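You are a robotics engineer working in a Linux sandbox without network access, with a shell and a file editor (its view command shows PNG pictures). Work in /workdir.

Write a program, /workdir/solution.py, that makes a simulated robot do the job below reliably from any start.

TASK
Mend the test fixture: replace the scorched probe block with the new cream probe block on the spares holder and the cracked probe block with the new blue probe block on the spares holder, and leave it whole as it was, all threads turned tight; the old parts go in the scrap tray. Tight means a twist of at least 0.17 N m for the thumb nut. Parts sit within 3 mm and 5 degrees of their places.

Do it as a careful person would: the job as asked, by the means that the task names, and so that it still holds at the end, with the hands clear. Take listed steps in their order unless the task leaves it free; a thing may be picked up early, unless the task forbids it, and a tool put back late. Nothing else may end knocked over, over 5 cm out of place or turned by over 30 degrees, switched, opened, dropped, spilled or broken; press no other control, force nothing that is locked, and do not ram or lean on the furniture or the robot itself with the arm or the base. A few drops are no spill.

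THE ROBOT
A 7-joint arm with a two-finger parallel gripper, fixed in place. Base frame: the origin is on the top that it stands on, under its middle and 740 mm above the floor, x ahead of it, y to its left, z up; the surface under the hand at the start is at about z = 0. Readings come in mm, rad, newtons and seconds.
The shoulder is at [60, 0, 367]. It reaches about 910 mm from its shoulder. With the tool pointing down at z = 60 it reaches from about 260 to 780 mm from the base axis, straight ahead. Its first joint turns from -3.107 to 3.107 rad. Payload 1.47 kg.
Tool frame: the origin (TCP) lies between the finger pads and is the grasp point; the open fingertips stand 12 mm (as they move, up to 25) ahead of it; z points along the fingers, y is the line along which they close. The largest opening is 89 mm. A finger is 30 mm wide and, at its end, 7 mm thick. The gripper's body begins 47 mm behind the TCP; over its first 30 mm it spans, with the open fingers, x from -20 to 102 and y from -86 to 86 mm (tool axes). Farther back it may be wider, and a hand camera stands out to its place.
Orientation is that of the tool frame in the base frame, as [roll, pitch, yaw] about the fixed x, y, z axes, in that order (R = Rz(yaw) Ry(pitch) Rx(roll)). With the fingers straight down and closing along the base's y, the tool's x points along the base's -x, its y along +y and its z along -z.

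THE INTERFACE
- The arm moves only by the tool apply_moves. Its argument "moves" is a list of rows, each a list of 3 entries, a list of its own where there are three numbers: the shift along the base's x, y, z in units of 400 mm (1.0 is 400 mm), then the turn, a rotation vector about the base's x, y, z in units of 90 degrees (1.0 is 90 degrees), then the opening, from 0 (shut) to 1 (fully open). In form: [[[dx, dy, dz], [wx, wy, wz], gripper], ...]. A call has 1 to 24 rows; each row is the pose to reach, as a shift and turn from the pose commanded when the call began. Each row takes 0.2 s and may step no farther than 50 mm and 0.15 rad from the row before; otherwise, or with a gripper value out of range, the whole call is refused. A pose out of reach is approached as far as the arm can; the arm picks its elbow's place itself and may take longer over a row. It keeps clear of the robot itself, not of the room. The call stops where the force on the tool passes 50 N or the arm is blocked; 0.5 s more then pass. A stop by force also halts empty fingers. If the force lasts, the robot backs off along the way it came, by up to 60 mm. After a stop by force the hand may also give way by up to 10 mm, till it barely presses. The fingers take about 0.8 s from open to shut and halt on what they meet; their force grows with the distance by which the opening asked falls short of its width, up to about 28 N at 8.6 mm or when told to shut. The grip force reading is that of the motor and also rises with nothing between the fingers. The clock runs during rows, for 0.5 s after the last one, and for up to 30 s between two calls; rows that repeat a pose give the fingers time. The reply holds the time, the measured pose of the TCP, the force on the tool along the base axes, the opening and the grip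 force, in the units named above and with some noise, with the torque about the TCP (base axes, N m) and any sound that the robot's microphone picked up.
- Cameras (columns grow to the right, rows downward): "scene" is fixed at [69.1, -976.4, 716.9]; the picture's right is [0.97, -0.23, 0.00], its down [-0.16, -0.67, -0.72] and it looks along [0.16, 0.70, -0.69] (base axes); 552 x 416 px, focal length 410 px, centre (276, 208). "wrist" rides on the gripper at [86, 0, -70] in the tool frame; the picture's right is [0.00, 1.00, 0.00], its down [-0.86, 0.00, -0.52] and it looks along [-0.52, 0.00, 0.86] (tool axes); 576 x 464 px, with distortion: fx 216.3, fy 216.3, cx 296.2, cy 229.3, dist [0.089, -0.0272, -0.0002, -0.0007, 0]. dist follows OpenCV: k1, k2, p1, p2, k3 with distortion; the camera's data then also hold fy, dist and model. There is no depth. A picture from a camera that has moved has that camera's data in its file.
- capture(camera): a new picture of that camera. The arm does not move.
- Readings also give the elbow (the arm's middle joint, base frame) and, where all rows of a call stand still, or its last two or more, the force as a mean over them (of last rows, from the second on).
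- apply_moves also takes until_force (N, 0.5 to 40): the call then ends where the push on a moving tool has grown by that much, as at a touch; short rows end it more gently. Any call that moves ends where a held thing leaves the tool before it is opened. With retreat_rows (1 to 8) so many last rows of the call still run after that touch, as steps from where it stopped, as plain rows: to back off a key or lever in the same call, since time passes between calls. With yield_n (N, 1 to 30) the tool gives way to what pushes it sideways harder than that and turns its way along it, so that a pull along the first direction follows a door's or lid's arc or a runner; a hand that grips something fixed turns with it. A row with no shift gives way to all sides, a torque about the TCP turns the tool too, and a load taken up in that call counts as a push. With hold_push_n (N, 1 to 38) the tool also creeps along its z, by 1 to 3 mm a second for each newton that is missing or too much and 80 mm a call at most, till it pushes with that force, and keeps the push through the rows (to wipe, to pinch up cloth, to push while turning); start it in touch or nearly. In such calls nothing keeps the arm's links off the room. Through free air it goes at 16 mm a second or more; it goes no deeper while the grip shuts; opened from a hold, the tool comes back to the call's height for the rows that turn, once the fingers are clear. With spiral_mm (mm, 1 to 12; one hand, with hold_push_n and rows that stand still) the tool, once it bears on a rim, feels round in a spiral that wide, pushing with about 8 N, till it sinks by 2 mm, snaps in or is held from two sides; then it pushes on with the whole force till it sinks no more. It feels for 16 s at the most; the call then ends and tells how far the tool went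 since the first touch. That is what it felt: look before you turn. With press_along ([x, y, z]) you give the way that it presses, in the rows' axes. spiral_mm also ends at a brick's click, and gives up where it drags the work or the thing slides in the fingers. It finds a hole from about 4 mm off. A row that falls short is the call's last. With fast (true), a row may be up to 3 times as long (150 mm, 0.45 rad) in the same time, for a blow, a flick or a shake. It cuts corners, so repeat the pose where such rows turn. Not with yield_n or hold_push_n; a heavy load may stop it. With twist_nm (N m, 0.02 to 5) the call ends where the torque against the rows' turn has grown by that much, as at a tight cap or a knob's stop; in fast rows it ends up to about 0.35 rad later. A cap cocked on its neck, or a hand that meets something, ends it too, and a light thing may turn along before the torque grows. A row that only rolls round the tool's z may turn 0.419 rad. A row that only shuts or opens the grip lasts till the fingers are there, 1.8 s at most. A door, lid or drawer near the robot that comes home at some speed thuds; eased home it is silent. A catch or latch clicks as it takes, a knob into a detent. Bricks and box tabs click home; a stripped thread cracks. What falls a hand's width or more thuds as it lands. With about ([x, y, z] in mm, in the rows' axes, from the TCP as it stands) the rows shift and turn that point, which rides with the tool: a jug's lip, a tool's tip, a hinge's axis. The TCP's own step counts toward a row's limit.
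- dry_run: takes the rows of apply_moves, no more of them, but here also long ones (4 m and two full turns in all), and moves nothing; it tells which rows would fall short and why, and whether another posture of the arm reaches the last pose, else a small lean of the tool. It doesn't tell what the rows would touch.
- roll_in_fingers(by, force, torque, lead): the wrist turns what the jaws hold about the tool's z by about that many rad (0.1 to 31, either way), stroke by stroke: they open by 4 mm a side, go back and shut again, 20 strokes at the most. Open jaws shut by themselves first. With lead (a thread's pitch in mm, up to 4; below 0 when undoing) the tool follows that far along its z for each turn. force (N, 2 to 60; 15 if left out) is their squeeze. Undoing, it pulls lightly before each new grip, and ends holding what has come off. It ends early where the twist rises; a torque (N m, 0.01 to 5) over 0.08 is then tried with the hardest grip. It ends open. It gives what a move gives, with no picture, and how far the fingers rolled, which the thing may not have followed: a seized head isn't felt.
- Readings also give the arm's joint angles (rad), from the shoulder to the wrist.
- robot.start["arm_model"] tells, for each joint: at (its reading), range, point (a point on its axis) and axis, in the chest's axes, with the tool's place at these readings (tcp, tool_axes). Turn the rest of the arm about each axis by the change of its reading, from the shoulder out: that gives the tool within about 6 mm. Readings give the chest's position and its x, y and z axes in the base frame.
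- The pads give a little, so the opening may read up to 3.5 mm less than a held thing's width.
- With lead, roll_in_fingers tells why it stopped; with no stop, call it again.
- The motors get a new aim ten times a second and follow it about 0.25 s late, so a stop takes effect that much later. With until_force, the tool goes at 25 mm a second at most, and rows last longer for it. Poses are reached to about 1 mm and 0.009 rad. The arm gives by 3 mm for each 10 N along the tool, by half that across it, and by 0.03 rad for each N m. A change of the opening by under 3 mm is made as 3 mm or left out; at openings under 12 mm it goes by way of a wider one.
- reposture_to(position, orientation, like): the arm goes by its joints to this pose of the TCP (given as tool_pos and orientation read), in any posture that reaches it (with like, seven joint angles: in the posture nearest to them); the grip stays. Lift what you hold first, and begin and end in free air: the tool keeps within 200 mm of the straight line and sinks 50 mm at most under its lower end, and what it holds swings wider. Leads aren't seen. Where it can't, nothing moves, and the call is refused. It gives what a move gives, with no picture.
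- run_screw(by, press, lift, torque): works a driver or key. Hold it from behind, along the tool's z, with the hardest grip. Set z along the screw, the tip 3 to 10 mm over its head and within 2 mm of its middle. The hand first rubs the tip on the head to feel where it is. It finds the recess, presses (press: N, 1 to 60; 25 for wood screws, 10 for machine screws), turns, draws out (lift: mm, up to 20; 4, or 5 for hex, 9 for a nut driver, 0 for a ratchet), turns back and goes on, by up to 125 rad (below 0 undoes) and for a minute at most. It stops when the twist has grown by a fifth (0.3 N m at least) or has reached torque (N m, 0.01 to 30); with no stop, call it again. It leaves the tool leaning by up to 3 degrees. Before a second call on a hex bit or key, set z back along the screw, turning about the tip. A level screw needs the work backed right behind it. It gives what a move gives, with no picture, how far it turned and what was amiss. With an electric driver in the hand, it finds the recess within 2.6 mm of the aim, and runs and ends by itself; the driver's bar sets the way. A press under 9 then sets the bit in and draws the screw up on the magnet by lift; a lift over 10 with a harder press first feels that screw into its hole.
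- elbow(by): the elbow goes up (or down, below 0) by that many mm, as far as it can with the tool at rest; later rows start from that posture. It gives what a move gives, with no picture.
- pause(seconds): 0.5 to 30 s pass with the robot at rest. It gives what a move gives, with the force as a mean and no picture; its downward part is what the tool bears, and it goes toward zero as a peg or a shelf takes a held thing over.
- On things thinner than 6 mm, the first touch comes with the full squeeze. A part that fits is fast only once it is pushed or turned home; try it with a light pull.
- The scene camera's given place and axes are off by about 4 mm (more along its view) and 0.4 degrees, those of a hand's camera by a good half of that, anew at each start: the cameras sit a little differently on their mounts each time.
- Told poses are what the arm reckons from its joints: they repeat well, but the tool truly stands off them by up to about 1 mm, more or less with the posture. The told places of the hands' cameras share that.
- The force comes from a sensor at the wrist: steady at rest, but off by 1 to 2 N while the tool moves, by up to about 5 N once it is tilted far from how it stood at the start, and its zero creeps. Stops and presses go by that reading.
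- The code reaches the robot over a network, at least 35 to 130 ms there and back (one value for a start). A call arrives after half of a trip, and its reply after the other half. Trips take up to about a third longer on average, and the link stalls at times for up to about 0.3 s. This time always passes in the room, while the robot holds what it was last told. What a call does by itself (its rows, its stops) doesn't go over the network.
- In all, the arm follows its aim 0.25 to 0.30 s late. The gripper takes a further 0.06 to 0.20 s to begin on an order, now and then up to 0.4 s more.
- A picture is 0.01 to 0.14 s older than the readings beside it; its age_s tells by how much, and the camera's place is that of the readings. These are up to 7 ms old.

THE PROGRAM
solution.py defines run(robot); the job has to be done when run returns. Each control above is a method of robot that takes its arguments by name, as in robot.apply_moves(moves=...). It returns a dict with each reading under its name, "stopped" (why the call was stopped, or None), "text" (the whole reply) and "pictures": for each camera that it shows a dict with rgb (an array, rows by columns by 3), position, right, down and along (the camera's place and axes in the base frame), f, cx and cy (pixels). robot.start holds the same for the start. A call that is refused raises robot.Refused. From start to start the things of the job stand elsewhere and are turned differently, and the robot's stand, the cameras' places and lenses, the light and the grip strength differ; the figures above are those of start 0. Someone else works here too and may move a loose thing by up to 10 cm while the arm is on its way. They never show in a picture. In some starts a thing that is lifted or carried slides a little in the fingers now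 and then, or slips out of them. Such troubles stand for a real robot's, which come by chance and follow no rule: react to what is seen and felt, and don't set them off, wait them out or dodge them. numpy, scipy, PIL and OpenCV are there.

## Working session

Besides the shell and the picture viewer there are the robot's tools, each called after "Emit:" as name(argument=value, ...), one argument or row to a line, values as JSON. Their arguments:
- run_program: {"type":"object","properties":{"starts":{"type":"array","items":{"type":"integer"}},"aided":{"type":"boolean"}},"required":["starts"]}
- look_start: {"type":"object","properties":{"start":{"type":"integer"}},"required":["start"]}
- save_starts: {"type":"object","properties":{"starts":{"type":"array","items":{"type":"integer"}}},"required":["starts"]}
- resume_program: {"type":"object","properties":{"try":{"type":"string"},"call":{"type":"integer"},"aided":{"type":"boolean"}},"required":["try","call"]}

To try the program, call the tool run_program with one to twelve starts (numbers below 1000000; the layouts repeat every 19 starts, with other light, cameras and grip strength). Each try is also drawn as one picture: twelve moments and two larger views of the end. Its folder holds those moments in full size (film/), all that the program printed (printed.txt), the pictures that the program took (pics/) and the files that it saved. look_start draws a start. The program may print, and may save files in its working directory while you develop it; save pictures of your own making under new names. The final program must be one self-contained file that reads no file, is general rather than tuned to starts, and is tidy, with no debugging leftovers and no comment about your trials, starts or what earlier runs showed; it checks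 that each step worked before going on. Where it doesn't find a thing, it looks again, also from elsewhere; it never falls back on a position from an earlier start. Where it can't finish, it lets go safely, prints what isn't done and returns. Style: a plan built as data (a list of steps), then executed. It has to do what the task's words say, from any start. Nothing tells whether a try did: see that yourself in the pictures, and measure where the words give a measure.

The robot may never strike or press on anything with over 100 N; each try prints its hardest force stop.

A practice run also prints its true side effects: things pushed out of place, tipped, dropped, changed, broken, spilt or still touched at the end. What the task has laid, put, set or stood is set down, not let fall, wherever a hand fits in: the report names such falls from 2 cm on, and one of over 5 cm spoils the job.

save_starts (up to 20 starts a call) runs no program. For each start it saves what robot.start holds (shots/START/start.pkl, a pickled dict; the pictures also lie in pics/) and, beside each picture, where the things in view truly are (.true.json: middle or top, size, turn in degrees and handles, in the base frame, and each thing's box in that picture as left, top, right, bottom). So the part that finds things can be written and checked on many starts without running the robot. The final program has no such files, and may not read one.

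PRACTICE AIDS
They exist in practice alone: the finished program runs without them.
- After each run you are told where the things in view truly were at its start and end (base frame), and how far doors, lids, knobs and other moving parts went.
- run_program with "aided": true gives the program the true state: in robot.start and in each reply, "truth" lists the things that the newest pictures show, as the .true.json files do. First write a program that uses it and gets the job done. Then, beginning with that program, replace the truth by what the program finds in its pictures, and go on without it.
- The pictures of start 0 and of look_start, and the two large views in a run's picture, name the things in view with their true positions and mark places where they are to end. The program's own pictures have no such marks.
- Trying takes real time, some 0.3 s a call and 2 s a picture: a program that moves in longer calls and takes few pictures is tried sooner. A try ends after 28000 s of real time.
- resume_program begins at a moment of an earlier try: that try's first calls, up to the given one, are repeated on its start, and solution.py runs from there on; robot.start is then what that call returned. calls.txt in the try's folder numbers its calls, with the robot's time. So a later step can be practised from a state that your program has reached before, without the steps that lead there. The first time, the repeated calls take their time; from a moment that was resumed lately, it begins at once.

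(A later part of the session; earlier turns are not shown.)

```bash
cd /workdir && cat dev/mk.sh && wc -l src/*.py && cat src/a_geometry.py src/b_parts.py src/c_arm.py
```

```text
#!/bin/bash
cd /workdir; cat src/*.py > solution.py; for f in "$@"; do cat dev/$f.py >> solution.py; done; python -c "exec(open('solution.py').read().replace(\"open('trace.txt', 'w')\",'None'))" && wc -l solution.py
  165 src/a_geometry.py
  102 src/b_parts.py
  186 src/c_arm.py
  205 src/d_vision.py
  116 src/e_finding.py
  219 src/f_bench.py
  195 src/g_handling.py
  259 src/h_job.py
 1447 total
"""Mend the test fixture: swap its two damaged probe blocks for the new ones.

Lengths are in mm, angles in rad, and poses are 4x4 matrices in the base frame.
The fixture's frame lies on the table under its middle, with x along the row of
pockets toward the blue end and y away from the colour tabs.
"""
import functools
import itertools

import cv2
import numpy as np
from scipy.spatial.transform import Rotation

UP = np.array([0.0, 0.0, 1.0])


class Trouble(Exception):
    """Something did not work; the step may be tried again from a fresh look."""


# ------------------------------------------------------------------ geometry

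def pose(position=(0, 0, 0), turn=(0, 0, 0)):
    """A pose from a position and a rotation vector or matrix."""
    T = np.eye(4)
    turn = np.asarray(turn, float)
    T[:3, :3] = turn if turn.ndim == 2 else cv2.Rodrigues(turn)[0]
    T[:3, 3] = position
    return T


def flat(x, y, z=0.0, yaw=0.0):
    return pose((x, y, z), (0, 0, yaw))


def inv(T):
    return pose(-T[:3, :3].T @ T[:3, 3], T[:3, :3].T)


def carry(T, points):
    return np.asarray(points, float) @ T[:3, :3].T + T[:3, 3]


def shifted(T, by):
    return pose(by) @ T


def turned(T, turn, about=None):
    """T turned by a base-frame rotation vector about a point (its origin if none)."""
    about = T[:3, 3] if about is None else np.asarray(about, float)
    return pose(about, turn) @ pose(-about) @ T


def turn_between(A, B):
    return Rotation.from_matrix(B[:3, :3] @ A[:3, :3].T).as_rotvec()


def swing(a, b):
    """The smallest rotation vector that takes direction a to direction b."""
    axis = np.cross(a, b)
    return unit(axis) * np.arctan2(norm(axis), np.dot(a, b))


def norm(v):
    return float(np.linalg.norm(v))


def unit(v):
    return np.asarray(v, float) / max(norm(v), 1e-9)


def wrap(angle):
    return (angle + np.pi) % (2 * np.pi) - np.pi


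def yaw_of(T):
    return np.arctan2(T[1, 0], T[0, 0])


def tilt_of(T):
    return np.arccos(np.clip(T[2, 2], -1, 1))


def gap(A, B):
    return norm(A[:3, 3] - B[:3, 3])


def hand_pose(position, heading, lean=(0, 0, 0)):
    """Fingers down, the camera looking along heading, then leant by a rotation vector."""
    return turned(flat(*position, heading) @ pose(turn=(0, np.pi, 0)), lean)


def rectangle(x0, x1, y0, y1):
    return [(x0, y0), (x1, y0), (x1, y1), (x0, y1)]


def circle(radius, x=0.0, y=0.0, sides=20):
    angles = np.arange(sides) * 2 * np.pi / sides
    return np.c_[x + radius * np.cos(angles), y + radius * np.sin(angles)]


class Prism:
    """A convex upright prism; with no height, a marking on a surface that faces up."""

    def __init__(self, outline, bottom, top, place=np.eye(4)):
        outline = np.array(outline, float)
        n = len(outline)
        along = np.roll(outline, -1, 0) - outline
        sides = np.c_[along[:, 1], -along[:, 0], np.zeros(n)]
        sides /= np.linalg.norm(sides, axis=1)[:, None]
        low, high = np.arange(n), np.arange(n) + n
        self.solid = top > bottom
        self.corners = carry(place, np.r_[np.c_[outline, np.full(n, bottom)],
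                                          np.c_[outline, np.full(n, top)]])
        self.normals = np.r_[sides, [UP, -UP]] @ place[:3, :3].T
        self.faces = [[i, (i + 1) % n, (i + 1) % n + n, i + n] for i in low] + [high, low]
        self.offsets = np.array([m @ self.corners[f[0]] for m, f in zip(self.normals, self.faces)])
        self.edges = [(i + n, (i + 1) % n + n, n, i if self.solid else n) for i in low]
        if self.solid:
            self.edges += [(i, (i + 1) % n, n + 1, i) for i in low]
            self.edges += [(i, i + n, i, (i - 1) % n) for i in low]

    def distance(self, points):
        """A lower bound of the points' distances; below zero inside."""
        return (points @ self.normals.T - self.offsets).max(-1)

    def hides(self, points, eye, margin=-0.3):
        """Whether the prism, grown by the margin, stands between the points and the eye."""
        out = points @ self.normals.T - self.offsets - margin
        rate = (eye - points) @ self.normals.T
        t = -out / np.where(np.abs(rate) < 1e-9, 1e-9, rate)
        enter = np.where(rate < 0, t, 0).max(1)
        leave = np.where(rate >= 0, t, 1).min(1)
        return np.maximum(enter, 0) < np.minimum(leave, 1)

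    def outline_points(self, spacing):
        """Points along the edges: place, direction, and the two faces that meet there."""
        rows = []
        for i, j, a, b in self.edges:
            step = self.corners[j] - self.corners[i]
            count = max(1, round(norm(step) / spacing))
            rows += [(*(self.corners[i] + step * (k + 0.5) / count), *unit(step), a, b)
                     for k in range(count)]
        rows = np.array(rows)
        return rows[:, :3], rows[:, 3:6], rows[:, 6:].astype(int)


def box(x0, x1, y0, y1, z0, z1):
    return Prism(rectangle(min(x0, x1), max(x0, x1), min(y0, y1), max(y0, y1)), z0, z1)


def skin(prisms, spacing):
    """Points over the prisms' edges and faces, for clearance checks."""
    points = []
    for prism in prisms:
        points += [prism.corners, prism.outline_points(spacing)[0],
                   [prism.corners[face].mean(0) for face in prism.faces]]
    return np.concatenate(points)


def clearance(points, obstacles):
    """The least distance from the points to obstacles given as (pose, prism)."""
    return min(prism.distance(carry(inv(T), points)).min() for T, prism in obstacles)


# ----------------------------------------------------------------- the parts

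class Shape:
    """Prisms that move as one, with points along their edges to fit pictures by."""

    def __init__(self, prisms, spacing, radius=0.0):
        self.radius = radius
        self.solids = [prism for prism in prisms if prism.solid]
        parts = [prism.outline_points(spacing) for prism in prisms]
        self.points = np.concatenate([part[0] for part in parts])
        self.directions = np.concatenate([part[1] for part in parts])
        self.sides = np.concatenate([prism.normals[part[2]] for prism, part in zip(prisms, parts)])
        cosine = (self.sides[:, 0] * self.sides[:, 1]).sum(1)
        self.rounded = (cosine > 0.9) & (cosine < 0.999)
        self.corners = np.concatenate([prism.corners for prism in self.solids])
        self.skin = skin(self.solids, 3 * spacing)
        self.probes = 0.93 * self.skin[::len(self.skin) // 50 + 1]

    def at(self, T):
        return [(T, prism) for prism in self.solids]

    def seen_points(self, eye, outline):
        """The edge points as they appear from the eye, given the radius the edges are rounded to."""
        middle, across = self.sides.sum(1), np.cross(self.directions, eye - self.points)
        bulge = np.where(outline[:, None], across * (across * middle).sum(1)[:, None], middle)
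        bulge /= np.linalg.norm(bulge, axis=1)[:, None] + 1e-9
        return self.points + self.radius * (bulge - 2 * middle / (middle ** 2).sum(1)[:, None])


def marking(x, y, half_x, half_y, z):
    return box(x - half_x, x + half_x, y - half_y, y + half_y, z, z)


def turns(axis, count):
    return [pose(turn=np.eye(3)[axis] * 2 * np.pi * k / count) for k in range(count)]


POCKETS = (-60, -20, 20, 60)
STUDS = (-112, 112)
DECK_TOP, RIM_TOP, PLATE_TOP, STUD_TOP = 34, 42, 64, 76
TAB_Y = -36
TRAY_FLOOR = 4

DECK = Shape([box(-129, 129, -49, 49, 31.5, DECK_TOP)]
             + [marking(x, TAB_Y, 10.1, 4.1, DECK_TOP) for x in POCKETS], 4)
FIXTURE = ([box(-131, 131, -51, 51, 0, DECK_TOP), box(-152, 152, -11, 11, 0, 6),
            box(-75, 75, -25.5, 25.5, DECK_TOP, RIM_TOP)]
           + [Prism(circle(radius, x, sides=8), DECK_TOP, top)
              for x in STUDS for radius, top in ((7, 56), (3.5, STUD_TOP))])
TRAY = Shape([box(-65, 65, -55, 55, 0, 35)], 6)
TRAY_WALLS = ([box(side * 61, side * 65, -55, 55, 0, 35) for side in (-1, 1)]
              + [box(-65, 65, side * 51, side * 55, 0, 35) for side in (-1, 1)])
LEAFLET_FACE = Shape([Prism(rectangle(-210, 210, 0, 297), -0.5, 0.5, pose(turn=(1.103, 0, 0)))], 10)
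LEAFLET = Prism([(-2, 0), (195, 0), (195, 268), (132, 268)], -212, 212,
                pose(turn=np.array([[0, 0, 1], [1, 0, 0], [0, 1, 0]])))
SIDEWAYS = pose(turn=(np.pi / 2, 0, 0))
QUARTERS = turns(1, 4)


class Kind:
    """What is known of a kind of part, in a frame at the middle of what the fingers grip."""

    def __init__(self, shape, seat, grips, depths, rests, lies, twins, spins, pins=()):
        self.shape = shape
        self.seat = seat        # its height in the fixture
        self.grips = grips      # (turn that takes y to the closing line, width, cost)
        self.depths = depths    # how far the fingertips may pass its middle, best first
        self.rests = rests      # the ways it can be set down, upright first
        self.lies = lies        # the ways it may be found lying, but for its twins
        self.twins = twins      # turns that leave it looking nearly the same
        self.spins = spins      # turns that change nothing
        self.pins = np.array(pins, float).reshape(-1, 3)
        self.solids = shape.solids + ([box(-6, 6, -13, 13, 11, 22)] if len(pins) else [])
        self.skin = skin(self.solids, 8)
        self.size = np.linalg.norm(shape.corners, axis=1).max()

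    def lowest(self, T):
        return carry(T, self.skin)[:, 2].min()

    def resting(self, turn, x, y, ground=0.0):
        return shifted(turn, (x, y, ground - self.lowest(turn)))


def block_kind(outline, pin_rows):
    return Kind(Shape([Prism(outline, -11, 11)], 2.5, 0.8), seat=45,
                grips=[(turn, *grip) for turn, grip in zip(turns(2, 4), [(44, 0), (22, 0.7)] * 2)],
                depths=(1.5, -1.5, -4.5, -7.5),
                rests=QUARTERS + [SIDEWAYS, inv(SIDEWAYS)], lies=turns(1, 16)[:4] + [QUARTERS[2], SIDEWAYS],
                twins=[a @ b for a in QUARTERS for b in turns(2, 2)], spins=turns(2, 1),
                pins=list(itertools.product((-4, 4), pin_rows, (13, 16, 19))))


BLOCKS = {"cream": block_kind([(-11, -22), (11, -22), (11, 16), (5, 22), (-11, 22)], (-11, -3.7, 3.7, 11)),
          "blue": block_kind([(-11, -22), (11, -22), (11, 22), (-5, 22), (-11, 16)], (-9, 0, 9))}
PLATE = Kind(Shape([box(-126, 126, -25, 25, -4, 4)] + [marking(x, 0, 7.8, 14.8, 4) for x in POCKETS], 4),
             seat=60, grips=[(turn, 50, 0) for turn in turns(2, 2)], depths=(2,),
             rests=turns(0, 1), lies=turns(0, 1), twins=turns(0, 1), spins=turns(2, 2))
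NUT = Kind(Shape([Prism(circle(12), -5, 5), Prism(circle(7), -10, -5), Prism(circle(3.1), 5, 5)], 4),
           seat=74, grips=[(turn, 24, 0) for turn in turns(2, 12)], depths=(6.5, 3, 0, -3),
           rests=QUARTERS[:3], lies=turns(1, 8)[:5], twins=turns(1, 2), spins=turns(2, 12))


# ------------------------------------------------------------------- the arm

FULL_OPENING = 88.8
SHOULDER = np.array([60.0, 0.0])
WRIST_CAMERA = np.array([86.0, 0.0, -70.0])
STAND = [(np.eye(4), prism) for prism in (
    box(-150, 140, -140, 212, 0, 102),
    Prism(circle(68, *SHOULDER, sides=12), 100, 430),
    Prism(circle(40, -120, 168, sides=8), 100, 900))]
HAND_BODY = [box(-22, 22, -86, 86, -100, -47), box(-40, 40, -55, 55, -150, -62),
             box(58, 104, -25, 25, -105, -47), box(30, 80, -15, 15, -165, -100),
             box(-72, -35, -28, 28, -165, -95), box(-50, 50, -50, 50, -300, -150)]
HAND_BODY_SKIN = skin(HAND_BODY, 25)


def tip_depth(opening):
    """How far the fingertips stand ahead of the TCP."""
    return float(np.interp(opening, (0, 12, 24, 32, 44, 50, 58, 70, 89),
                           (24.6, 25.4, 25.3, 24.9, 23.7, 23.1, 21.6, 18.9, 12.3)))


def fingers(opening):
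    tip, half = tip_depth(opening), opening / 2
    steps = ((15, 6.5, 18, 0), (15, 11, 40, 18), (18, 17, 52, 40), (18, 36, 72, 52))
    return [box(-x, x, side * half, side * (half + thick), tip - back, tip - front)
            for x, thick, back, front in steps for side in (-1, 1)]


@functools.lru_cache(maxsize=64)
def hand_skin(opening):
    return np.r_[skin(fingers(opening), 8), HAND_BODY_SKIN]


def bearing_of(position):
    return np.arctan2(position[1] - SHOULDER[1], position[0] - SHOULDER[0])


def split_hand_pose(T):
    """Heading and lean, as hand_pose takes them."""
    lean = swing(-UP, T[:3, 2])
    upright = turned(T, -lean)
    return np.arctan2(-upright[1, 0], -upright[0, 0]), lean


class Arm:
    """Moves the tool through absolute poses and keeps the latest readings."""

    def __init__(self, robot):
        self.robot = robot
        self.reading = robot.start
        self.opening = min(FULL_OPENING, self.width)
        model, chest = robot.start["arm_model"], np.array(robot.start["chest position"])
        self.rest, self.limits = np.array(model["at"]), np.array(model["range"])
        self.axes = np.array([unit(axis) for axis in model["axis"]])
        self.pivots = np.array(model["point"]) + chest
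        self.rest_pose = pose(np.array(model["tcp"]) + chest, np.array(model["tool_axes"]).T)
        self.resync()

    @property
    def tool(self):
        turn = Rotation.from_euler("xyz", self.reading["orientation"]).as_matrix()
        return pose(self.reading["tool_pos"], turn)

    @property
    def width(self):
        return self.reading["gripper_width"]

    def resync(self):
        """Take the measured pose as the commanded one; later readings refine it."""
        self.aim, self.trust = self.tool, 1

    def joints_for(self, T):
        """Joint angles for a pose with the elbow up, or None if it is out of reach."""
        bearing = bearing_of(T[:3, 3])
        q = np.array([bearing, 0.3, 0, 2.1, 0, 0.8, wrap(bearing - split_hand_pose(T)[0] - np.pi)])
        free = [0, 1, 3, 4, 5, 6]
        for _ in range(30):
            link, axes, pivots = np.eye(4), [], []
            for axis, pivot, angle in zip(self.axes, self.pivots, q - self.rest):
                axes.append(link[:3, :3] @ axis)
                pivots.append(carry(link, pivot))
                link = link @ pose(pivot, axis * angle) @ pose(-pivot)
            tool = link @ self.rest_pose
            error = np.r_[T[:3, 3] - tool[:3, 3], 200 * turn_between(tool, T)]
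            if np.abs(error).max() < 1:
                q[6] = wrap(q[6])
                return q if q[3] > 0.7 else None
            J = np.c_[np.cross(axes, tool[:3, 3] - np.array(pivots)), 200 * np.array(axes)][free].T
            step = np.linalg.solve(J.T @ J + 100 * np.eye(6), J.T @ error)
            q[free] += step / max(1, np.abs(step).max() / 0.4)
            q[:6] = np.clip(q[:6], self.limits[:6, 0] + 0.03, self.limits[:6, 1] - 0.03)
        return None

    def reaches(self, T):
        q = self.joints_for(T)
        return q is not None and abs(q[6]) < 2.95

    def rows(self, poses):
        return [[((T[:3, 3] - self.aim[:3, 3]) / 400).tolist(),
                 (turn_between(self.aim, T) / (np.pi / 2)).tolist(),
                 float(self.opening / FULL_OPENING)] for T in poses]

    def follow(self, poses, **options):
        """Go through the poses; returns why the arm stopped short, or None."""
        for first in range(0, len(poses), 20):
            part = poses[first:first + 20]
            self.reading = self.robot.apply_moves(moves=self.rows(part), **options)
            if self.reading["stopped"] or gap(self.tool, part[-1]) > 8 or "hold_push_n" in options:
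                self.resync()
                return self.reading["stopped"] or "it ended elsewhere"
            self.aim = part[-1]
        self.trust += 1
        self.aim = turned(shifted(self.aim, (self.tool - self.aim)[:3, 3] / self.trust),
                          turn_between(self.aim, self.tool) / self.trust)
        return None

    def line_to(self, goal, step):
        shift, turn = goal[:3, 3] - self.aim[:3, 3], turn_between(self.aim, goal)
        count = int(max(norm(shift) / step, norm(turn) / 0.12)) + 1
        return [shifted(turned(self.aim, turn * k / count), shift * k / count)
                for k in range(1, count + 1)]

    def go(self, poses):
        """A move through free air that has to arrive."""
        stop = self.follow(poses + poses[-1:])
        if stop:
            raise Trouble(f"a move did not arrive: {stop}")

    def move(self, goal, step=20):
        self.go(self.line_to(goal, step))

    def feel(self, goal, force, step=4):
        """Go straight toward the goal until something is touched; True if it was."""
        stop = self.follow(self.line_to(goal, step) + [goal], until_force=force)
        if stop and "left the tool" in stop:
            raise Trouble("the part left the fingers")
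        return stop is not None

    def set_opening(self, opening):
        self.opening = min(opening, FULL_OPENING)
        self.follow([self.aim] * 3)

    def call(self, control, **arguments):
        """Use one of the robot's own routines."""
        self.reading = getattr(self.robot, control)(**arguments)
        self.resync()
        return self.reading

    def sweep(self, start, goal, roll):
        """Poses from start to goal that swing round the shoulder, and the wrist's roll there."""
        def coordinates(T):
            heading, lean = split_hand_pose(T)
            radius = norm(T[:2, 3] - SHOULDER)
            return np.array([radius, bearing_of(T[:3, 3]), T[2, 3], heading, *lean])

        joints = self.joints_for(goal)
        if joints is None:
            return None, roll
        a = coordinates(start)
        change = coordinates(goal) - a
        unwound = change[1] - (joints[6] - roll)
        change[3] = unwound + wrap(change[3] - unwound)
        length = norm([change[0], change[1] * (a[0] + max(change[0], 0)), change[2]])
        count = int(max(length / 35, (abs(change[3]) + norm(change[4:])) / 0.13)) + 1
        poses = []
        for k in range(1, count + 1):
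            radius, bearing, z, heading, *lean = a + change * k / count
            xy = SHOULDER + radius * np.array([np.cos(bearing), np.sin(bearing)])
            poses.append(hand_pose((*xy, z), heading, lean))
        return poses, joints[6]

    def legs_through(self, stops):
        """The poses of each leg of a tour from the present pose, or None if it leaves the reach."""
        legs, roll = [], self.reading["joint angles"][6]
        for start, stop in zip([self.aim] + stops, stops):
            leg, roll = self.sweep(start, stop, roll)
            if leg is None:
                return None
            legs.append(leg)
        return legs

    def raise_elbow(self):
        if abs(self.reading["joint angles"][2]) > 0.45:
            self.call("elbow", by=200)
```

```bash
cd /workdir && cat src/d_vision.py src/e_finding.py
```

```text
# -------------------------------------------------------------------- vision

# Ranges of log(red/green), log(blue/green) and log brightness, each less that of the mat.
COLOURS = {"mat": ((-0.2, 0.06), (-0.12, 0.09), (-1.0, 0.6)),
           "cream": ((0.065, 0.3), (-0.4, 0.005), (-1.0, 1.0)),
           "scorched": ((0.065, 0.35), (-0.4, 0.015), (-1.9, 0.5)),
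           "blue": ((-2.0, 0.02), (0.2, 2.0), (-2.0, 0.6)),
           "red": ((0.36, 3.0), (-0.08, 0.5), (-2.0, 0.6)),
           "orange": ((0.28, 1.5), (-3.0, -0.25), (-1.5, 0.6)),
           "paper": ((0.06, 0.3), (-0.2, 0.12), (-0.45, 1.0)),
           "pale": ((0.06, 0.25), (-0.02, 0.12), (-0.45, 1.0))}


class View:
    """One picture, with the camera's pose corrected by what is known of its mount."""

    def __init__(self, picture, mount=np.eye(4), tool=None, opening=0):
        self.rgb = cv2.GaussianBlur(picture["rgb"].astype(np.float32), (0, 0), 0.6)
        axes = np.array([picture["right"], picture["down"], picture["along"]], float).T
        self.told = pose(picture["position"], Rotation.from_matrix(axes).as_matrix())
        self.camera = self.told @ mount
        self.focal = np.array([picture["f"], picture.get("fy", picture["f"])])
        self.centre = np.array([picture["cx"], picture["cy"]])
        self.dist = np.array(picture.get("dist", np.zeros(5)), float)
        self.open = np.ones(self.rgb.shape[:2], np.float32)
        if tool is not None:
            for prism in fingers(opening):
                self.paint(self.open, carry(tool, prism.corners), 0)
            self.open[int(self.project(carry(tool, (30, 0, -49)))[1]):] = 0
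        self.open = cv2.erode(self.open, np.ones((5, 5)), borderValue=0)
        logs = np.log(cv2.GaussianBlur(self.rgb, (0, 0), 0.6) + 4)
        tones = np.dstack([logs[..., 0] - logs[..., 1], logs[..., 2] - logs[..., 1], logs.mean(2)])
        red, blue, bright = cv2.split(tones)
        green = (red + blue < -0.12) & (red > -0.35) & (red < -0.03) & (blue > -0.22) & (bright > 4.2)
        green &= self.open > 0
        self.tones = tones - (np.median(tones[green], 0) if green.mean() > 0.02 else (-0.11, -0.07, 5.1))
        self.fields = {}

    def field(self, colour):
        """How much each pixel is of a colour, from 0 to 1."""
        if colour not in self.fields:
            low, high = np.array(COLOURS[colour]).T
            inside = np.minimum(self.tones - low, high - self.tones) / (0.05, 0.04, 0.2)
            self.fields[colour] = np.clip(0.5 + inside.min(2), 0, 1).astype(np.float32) * self.open
        return self.fields[colour]

    def sample(self, colour, points, unseen=0.4):
        """How much the picture is of a colour at places in the room."""
        pixels = self.project(points)
        return self.read(self.field(colour), pixels) + unseen * (1 - self.read(self.open, pixels))

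    def blobs(self, colour, leave_out=()):
        """Middles and areas of the patches of a colour, apart from the solids left out."""
        mask = (self.field(colour) > 0.6).astype(np.uint8)
        for T, prism in leave_out:
            self.paint(mask, carry(T, prism.corners), 0)
        mask = cv2.morphologyEx(mask, cv2.MORPH_OPEN, np.ones((3, 3)))
        mask = cv2.morphologyEx(mask, cv2.MORPH_CLOSE, np.ones((3, 3)))
        _, _, stats, middles = cv2.connectedComponentsWithStats(mask)
        return list(zip(middles[1:], stats[1:, cv2.CC_STAT_AREA]))

    def area_of(self, corners):
        return cv2.contourArea(cv2.convexHull(self.project(corners).astype(np.float32)))

    @property
    def eye(self):
        return self.camera[:3, 3]

    def project(self, points):
        local = carry(inv(self.camera), points)
        xy = local[..., :2] / np.maximum(local[..., 2:], 1e-3)
        x, y = xy[..., 0], xy[..., 1]
        k1, k2, p1, p2, k3 = self.dist
        r = np.minimum(x * x + y * y, 3.0)
        radial = 1 + r * (k1 + r * (k2 + r * k3))
        bent = np.stack([x * radial + 2 * p1 * x * y + p2 * (r + 2 * x * x),
                         y * radial + 2 * p2 * x * y + p1 * (r + 2 * y * y)], -1)
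        return np.clip(bent * self.focal + self.centre, -3000, 3000)

    def ray(self, pixel):
        xy = cv2.undistortPoints(((np.array(pixel, float) - self.centre) / self.focal)[None, None],
                                 np.eye(3), self.dist)[0, 0]
        return self.camera[:3, :3] @ unit([*xy, 1])

    def point_at(self, pixel, height):
        ray = self.ray(pixel)
        return self.eye + ray * (height - self.eye[2]) / min(ray[2], -0.05)

    def paint(self, image, corners, value):
        hull = cv2.convexHull(np.round(self.project(corners) * 16).astype(np.int32))
        cv2.fillConvexPoly(image, hull, value, shift=4)

    @staticmethod
    def read(image, pixels):
        """The image at fractional pixels, given as an array of any shape by 2."""
        flat_pixels = np.asarray(pixels, np.float32).reshape(-1, 2)
        grid = np.pad(flat_pixels, ((0, -len(flat_pixels) % 256 or 256), (0, 0))).reshape(-1, 256, 2)
        values = cv2.remap(image, grid, None, cv2.INTER_LINEAR)
        values = values.reshape(-1, *image.shape[2:])[:len(flat_pixels)]
        return values.reshape(np.shape(pixels)[:-1] + image.shape[2:])

    def match(self, shape, T, reach, field=None, hiders=()):
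        """Find the shape's edges near where T puts them; with a field, its silhouette in that.

        Gives for each edge point its place, how it moves across the edge (px per mm),
        how far off the picture's edge is (px), and how clear that edge is (0 to 1).
        """
        eye = carry(inv(T), self.eye)
        facing = np.einsum("nkj,nj->nk", shape.sides, eye - shape.points) > 0
        outline = facing[:, 0] != facing[:, 1]
        keep = outline if field is not None else np.where(shape.rounded, outline, facing.any(1))
        if len(shape.solids) > 1:
            for prism in shape.solids:
                keep = keep & ~prism.hides(shape.points, eye)
        points = carry(T, shape.seen_points(eye, outline))
        for place, prism in hiders:
            back = inv(place)
            keep = keep & ~prism.hides(carry(back, points), carry(back, self.eye), 0.7)
        pixels = self.project(points)
        keep = keep & (self.read(self.open, pixels) > 0.99)
        points, pixels = points[keep], pixels[keep]
        rates = (self.project(points[:, None] + 0.1 * np.eye(3)) - pixels[:, None]) / 0.1
        tangent = np.einsum("nj,njk->nk", shape.directions[keep] @ T[:3, :3].T, rates)
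        across = tangent[:, ::-1] * (1, -1) / np.linalg.norm(tangent + 1e-9, axis=1)[:, None]
        slope = np.einsum("njk,nk->nj", rates, across)
        outward = np.where((shape.sides[keep].sum(1) @ T[:3, :3].T * slope).sum(1) < 0, -1, 1)
        across, slope = across * outward[:, None], slope * outward[:, None]

        steps = np.arange(-reach - 1, reach + 1.01, 0.5)
        line = pixels[:, None] + across[:, None] * steps[:, None]
        if field is None:
            colours = self.read(self.rgb, line)
            strength = np.linalg.norm(colours[:, 2:] - colours[:, :-2], axis=2) / 12
        else:
            values = self.read(field, line)
            strength = (values[:, :-2] - values[:, 2:]) / 0.15
        left, middle, right = strength[:, :-2], strength[:, 1:-1], strength[:, 2:]
        peaks = (middle >= left) & (middle > right) & (self.read(self.open, line[:, 2:-2]) > 0)
        merit = np.sqrt(np.maximum(middle, 0)) * peaks * np.exp(-(steps[2:-2] / reach) ** 2)
        rows, best = np.arange(len(points)), merit.argmax(1)
        a, b, c = left[rows, best], middle[rows, best], right[rows, best]
        offset = steps[2:-2][best] + 0.25 * (a - c) / np.minimum(a - 2 * b + c, -1e-6)
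        clear = np.clip((b - 0.25) / 0.75, 0, 1) * (merit[rows, best] > 0)
        return points, slope, np.where(clear > 0, offset, 0), clear


FREE = np.array([30, 30, 30, 0.5, 0.5, 0.5])
LYING = np.array([30, 30, 1e-3, 1e-5, 1e-5, 0.5])
RESTING = np.array([30, 30, 1, 0.01, 0.01, 0.3])
HELD = np.array([5, 0.7, 2, 0.005, 0.05, 0.01])


def adjust(J, offset, clear, reach, freedom, moved):
    """The robust least-squares step onto the found edges, and the share that then agrees."""
    step = np.zeros(len(freedom))
    for _ in range(3):
        weights = clear / (1 + ((offset - J @ step) / max(0.4, reach / 3)) ** 2) ** 2
        step = np.linalg.solve(J.T * weights @ J + np.diag(freedom ** -2.0),
                               J.T * weights @ offset - moved / freedom ** 2)
    return step, float(np.mean(clear * np.exp(-(offset - J @ step) ** 2 / 1.5)))


def fit(shape, T, views, reaches, freedom=FREE, colour=None, hiders=(), axes=np.eye(3)):
    """Refine a pose by the edges (or the silhouette in a colour) in several views.

    Freedom says how far T may be off along and about the axes.
    Returns the pose and the share of the edges that agree with it.
    """
    moved = np.zeros(6)
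    for reach in reaches:
        found = [view.match(shape, T, reach, colour and view.field(colour), hiders) for view in views]
        points, slope, offset, clear = map(np.concatenate, zip(*found))
        if len(points) < 8:
            return T, 0.0
        J = np.c_[slope @ axes, np.cross(points - T[:3, 3], slope) @ axes]
        step, share = adjust(J, offset, clear, reach, freedom, moved)
        T, moved = shifted(turned(T, axes @ step[3:]), axes @ step[:3]), moved + step
    return T, share


def calibrate(parts, F, views):
    """Fit the fixture's pose and the wrist camera's mount together.

    Parts are (shape, pose in the fixture). Returns both and the share of agreeing edges.
    """
    freedom, mount = np.r_[LYING, 2.5, 2.5, 2.5, 0.006, 0.006, 0.006], np.eye(4)
    for reach in (10, 8, 6, 4, 3, 2, 2, 1.5, 1.5):
        found = []
        for view in views:
            view.camera = view.told @ mount
        for view, (shape, place) in itertools.product(views, parts):
            hiders = [solid for other, at in parts if other is not shape for solid in other.at(F @ at)]
            points, slope, offset, clear = view.match(shape, F @ place, reach, hiders=hiders)
            columns = []
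            for frame, sign in ((F, 1), (view.camera, -1)):
                local, along = carry(inv(frame), points), sign * slope @ frame[:3, :3]
                columns += [along, np.cross(local, along)]
            found.append((np.hstack(columns), offset, clear))
        J, offset, clear = map(np.concatenate, zip(*found))
        moved = np.r_[np.zeros(6), mount[:3, 3], turn_between(np.eye(4), mount)]
        step, share = adjust(J, offset, clear, reach, freedom, moved)
        F, mount = F @ pose(step[:3], step[3:6]), mount @ pose(step[6:9], step[9:])
    return F, mount, share


# ------------------------------------------------------------ finding things

def coverage(shape, poses, views, colour):
    """For each pose, how much of the shape would lie on its colour."""
    poses = np.asarray(poses)
    points = shape.probes @ poses[:, :3, :3].transpose(0, 2, 1) + poses[:, None, :3, 3]
    return np.mean([view.sample(colour, points).mean(1) for view in views], 0)


def pose_grid(T, xs, ys, yaws):
    """Copies of T, turned about the vertical and shifted along the table."""
    shifts = np.zeros((len(xs) * len(ys), 4, 4))
    shifts[:, :2, 3] = list(itertools.product(xs, ys))
    return np.concatenate([turned(T, UP * yaw) + shifts for yaw in yaws])


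def spots_of(shape, colour, view, height, leave_out=(), least=0.25):
    """Places at a height where the view shows a patch of the shape's colour and size."""
    spots = [(view.point_at(pixel, height), area) for pixel, area in view.blobs(colour, leave_out)]
    return [spot for spot, area in spots
            if norm(spot[:2]) < 950 and least < area / view.area_of(shape.corners + spot) < 2.2]


def closed_fixture():
    return ([(DECK, np.eye(4)), (PLATE.shape, flat(0, 0, PLATE.seat))]
            + [(NUT.shape, flat(x, 0, NUT.seat)) for x in STUDS])


def find_fixture(view):
    """The closed fixture's rough pose, either way round: two nuts with the plate between."""
    strip = [(x, y, PLATE_TOP) for x in (-85, -40, 0, 40, 85) for y in (-12, 0, 12)]
    around = [(x, y, 0) for x in (-100, -50, 0, 50, 100) for y in (-130, -90, 90, 130)]
    best, found = 0.5, None
    for a, b in itertools.combinations(spots_of(NUT.shape, "red", view, NUT.seat), 2):
        F = flat(*(a + b)[:2] / 2, 0, np.arctan2(*(b - a)[1::-1]))
        score = np.sqrt(view.sample("paper", carry(F, strip)).mean()
                        * view.sample("mat", carry(F, around)).mean())
        if abs(norm(b - a) - 2 * STUDS[1]) < 14 and score > best:
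            best, found = score, F
    return found


def find_leaflet(views, F):
    """The pose of the leaflet's front edge on either side of the fixture, or None."""
    poses = np.concatenate([F @ side @ pose_grid(np.eye(4), range(-240, 241, 24), range(70, 340, 16),
                                                 np.arange(-0.56, 0.57, 0.08)) for side in turns(2, 2)])
    scores = coverage(LEAFLET_FACE, poses, views, "paper")
    poses = poses[np.argsort(-scores)[:300]]
    front = np.array([(x, -20, 0) for x in range(-200, 201, 40)])
    scores = np.sort(-scores)[:300] - 0.3 * np.array(
        [np.mean([view.sample("mat", carry(T, front)) for view in views]) for T in poses])
    T, share = max((fit(LEAFLET_FACE, T, views, (16, 10, 6, 4, 4), LYING, "paper")
                    for T in poses[np.argsort(scores)[:20:5]]), key=lambda result: result[1])
    return T if share > 0.2 else None


def find_tray(views, last=np.eye(4)):
    """The tray's pose, the way round that is nearest to its last one, or None."""
    spots = spots_of(TRAY, "orange", views[-1], 18)
    if not spots:
        return None
    poses = np.concatenate([pose_grid(flat(*spot[:2], 0, yaw_of(last)), range(-48, 49, 8), range(-48, 49, 8),
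                                      np.arange(-9, 9) * np.pi / 18) for spot in spots])
    T = poses[coverage(TRAY, poses, views, "orange").argmax()]
    T, share = max((fit(TRAY, seed, views, (12, 8, 5, 3, 3), LYING, "orange")
                    for seed in (T, T @ flat(0, 0, 0, np.pi / 2), last)), key=lambda result: result[1])
    return min((T @ turn for turn in turns(2, 2)), key=lambda T: norm(turn_between(T, last))) if share > 0.3 else None


def refit_held(shape, T, tool, view):
    """The pose of a held part; if it is not where it was, slides and turns in the fingers are tried."""
    def refine(seed):
        return fit(shape, seed, [view], (5, 4, 3, 2, 1.5), HELD, axes=tool[:3, :3])

    best = refine(T)
    if best[1] < 0.7:
        for x, z, turn in itertools.product((0, -5, 5), (0, 5), (0, -0.2, 0.2)):
            seed = shifted(turned(T, turn * tool[:3, 1]), tool[:3, :3] @ (x, 0, z))
            best = max(best, refine(seed), key=lambda result: result[1] - 0.05 * (result is not best))
    return best


def pin_evidence(kind, T, views, hiders):
    """Above zero where the picture is busy at the pins' places, below where it is plain."""
    pins, evidence = carry(T, kind.pins), []
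    for view in views:
        seen = view.read(view.open, view.project(pins)) > 0.99
        for place, prism in kind.shape.at(T) + list(hiders):
            seen &= ~prism.hides(carry(inv(place), pins), carry(inv(place), view.eye))
        patch = view.read(view.rgb, view.project(pins)[:, None] + circle(1.8, sides=8))
        evidence += list(seen * (np.minimum(np.linalg.norm(patch.std(1), axis=1) / 14, 1) - 0.5))
    return np.mean(evidence) if evidence else 0.0


def estimate(kind, colour, views, spot, ground, hiders):
    """The pose of a part near a spot, its edges' agreement, and its lead over look-alike poses."""
    steps = np.linspace(-0.5, 0.5, 9) * kind.size
    fits = []
    for lie in kind.lies:
        poses = pose_grid(kind.resting(lie, *spot[:2], ground), steps, steps, np.arange(24) * np.pi / 12)
        T = poses[coverage(kind.shape, poses, views, colour).argmax()]
        T = fit(kind.shape, T, views, (10, 7, 5, 3), FREE / 3, colour, hiders)[0]
        fits.append(fit(kind.shape, T, views, (4, 3, 2, 2), FREE / 3, hiders=hiders))
    T = max(fits, key=lambda result: result[1])[0]
    rated = []
    for twin in kind.twins:
        other, share = fit(kind.shape, T @ twin, views, (3, 2, 1.5, 1.5), FREE / 6, hiders=hiders)
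        sunk = kind.lowest(other) < -4
        rated.append((share + 0.3 * pin_evidence(kind, other, views, hiders) - sunk, share, other))
    rated.sort(key=lambda result: -result[0])
    score, share, T = rated[0]
    keyed = tilt_of(T) < 0.8 and len(kind.pins)
    rivals = [rival for rival, _, other in rated[1:] if keyed or other[:3, 2] @ T[:3, 2] < 0.7]
    return T, share, score - max(rivals, default=0)
```

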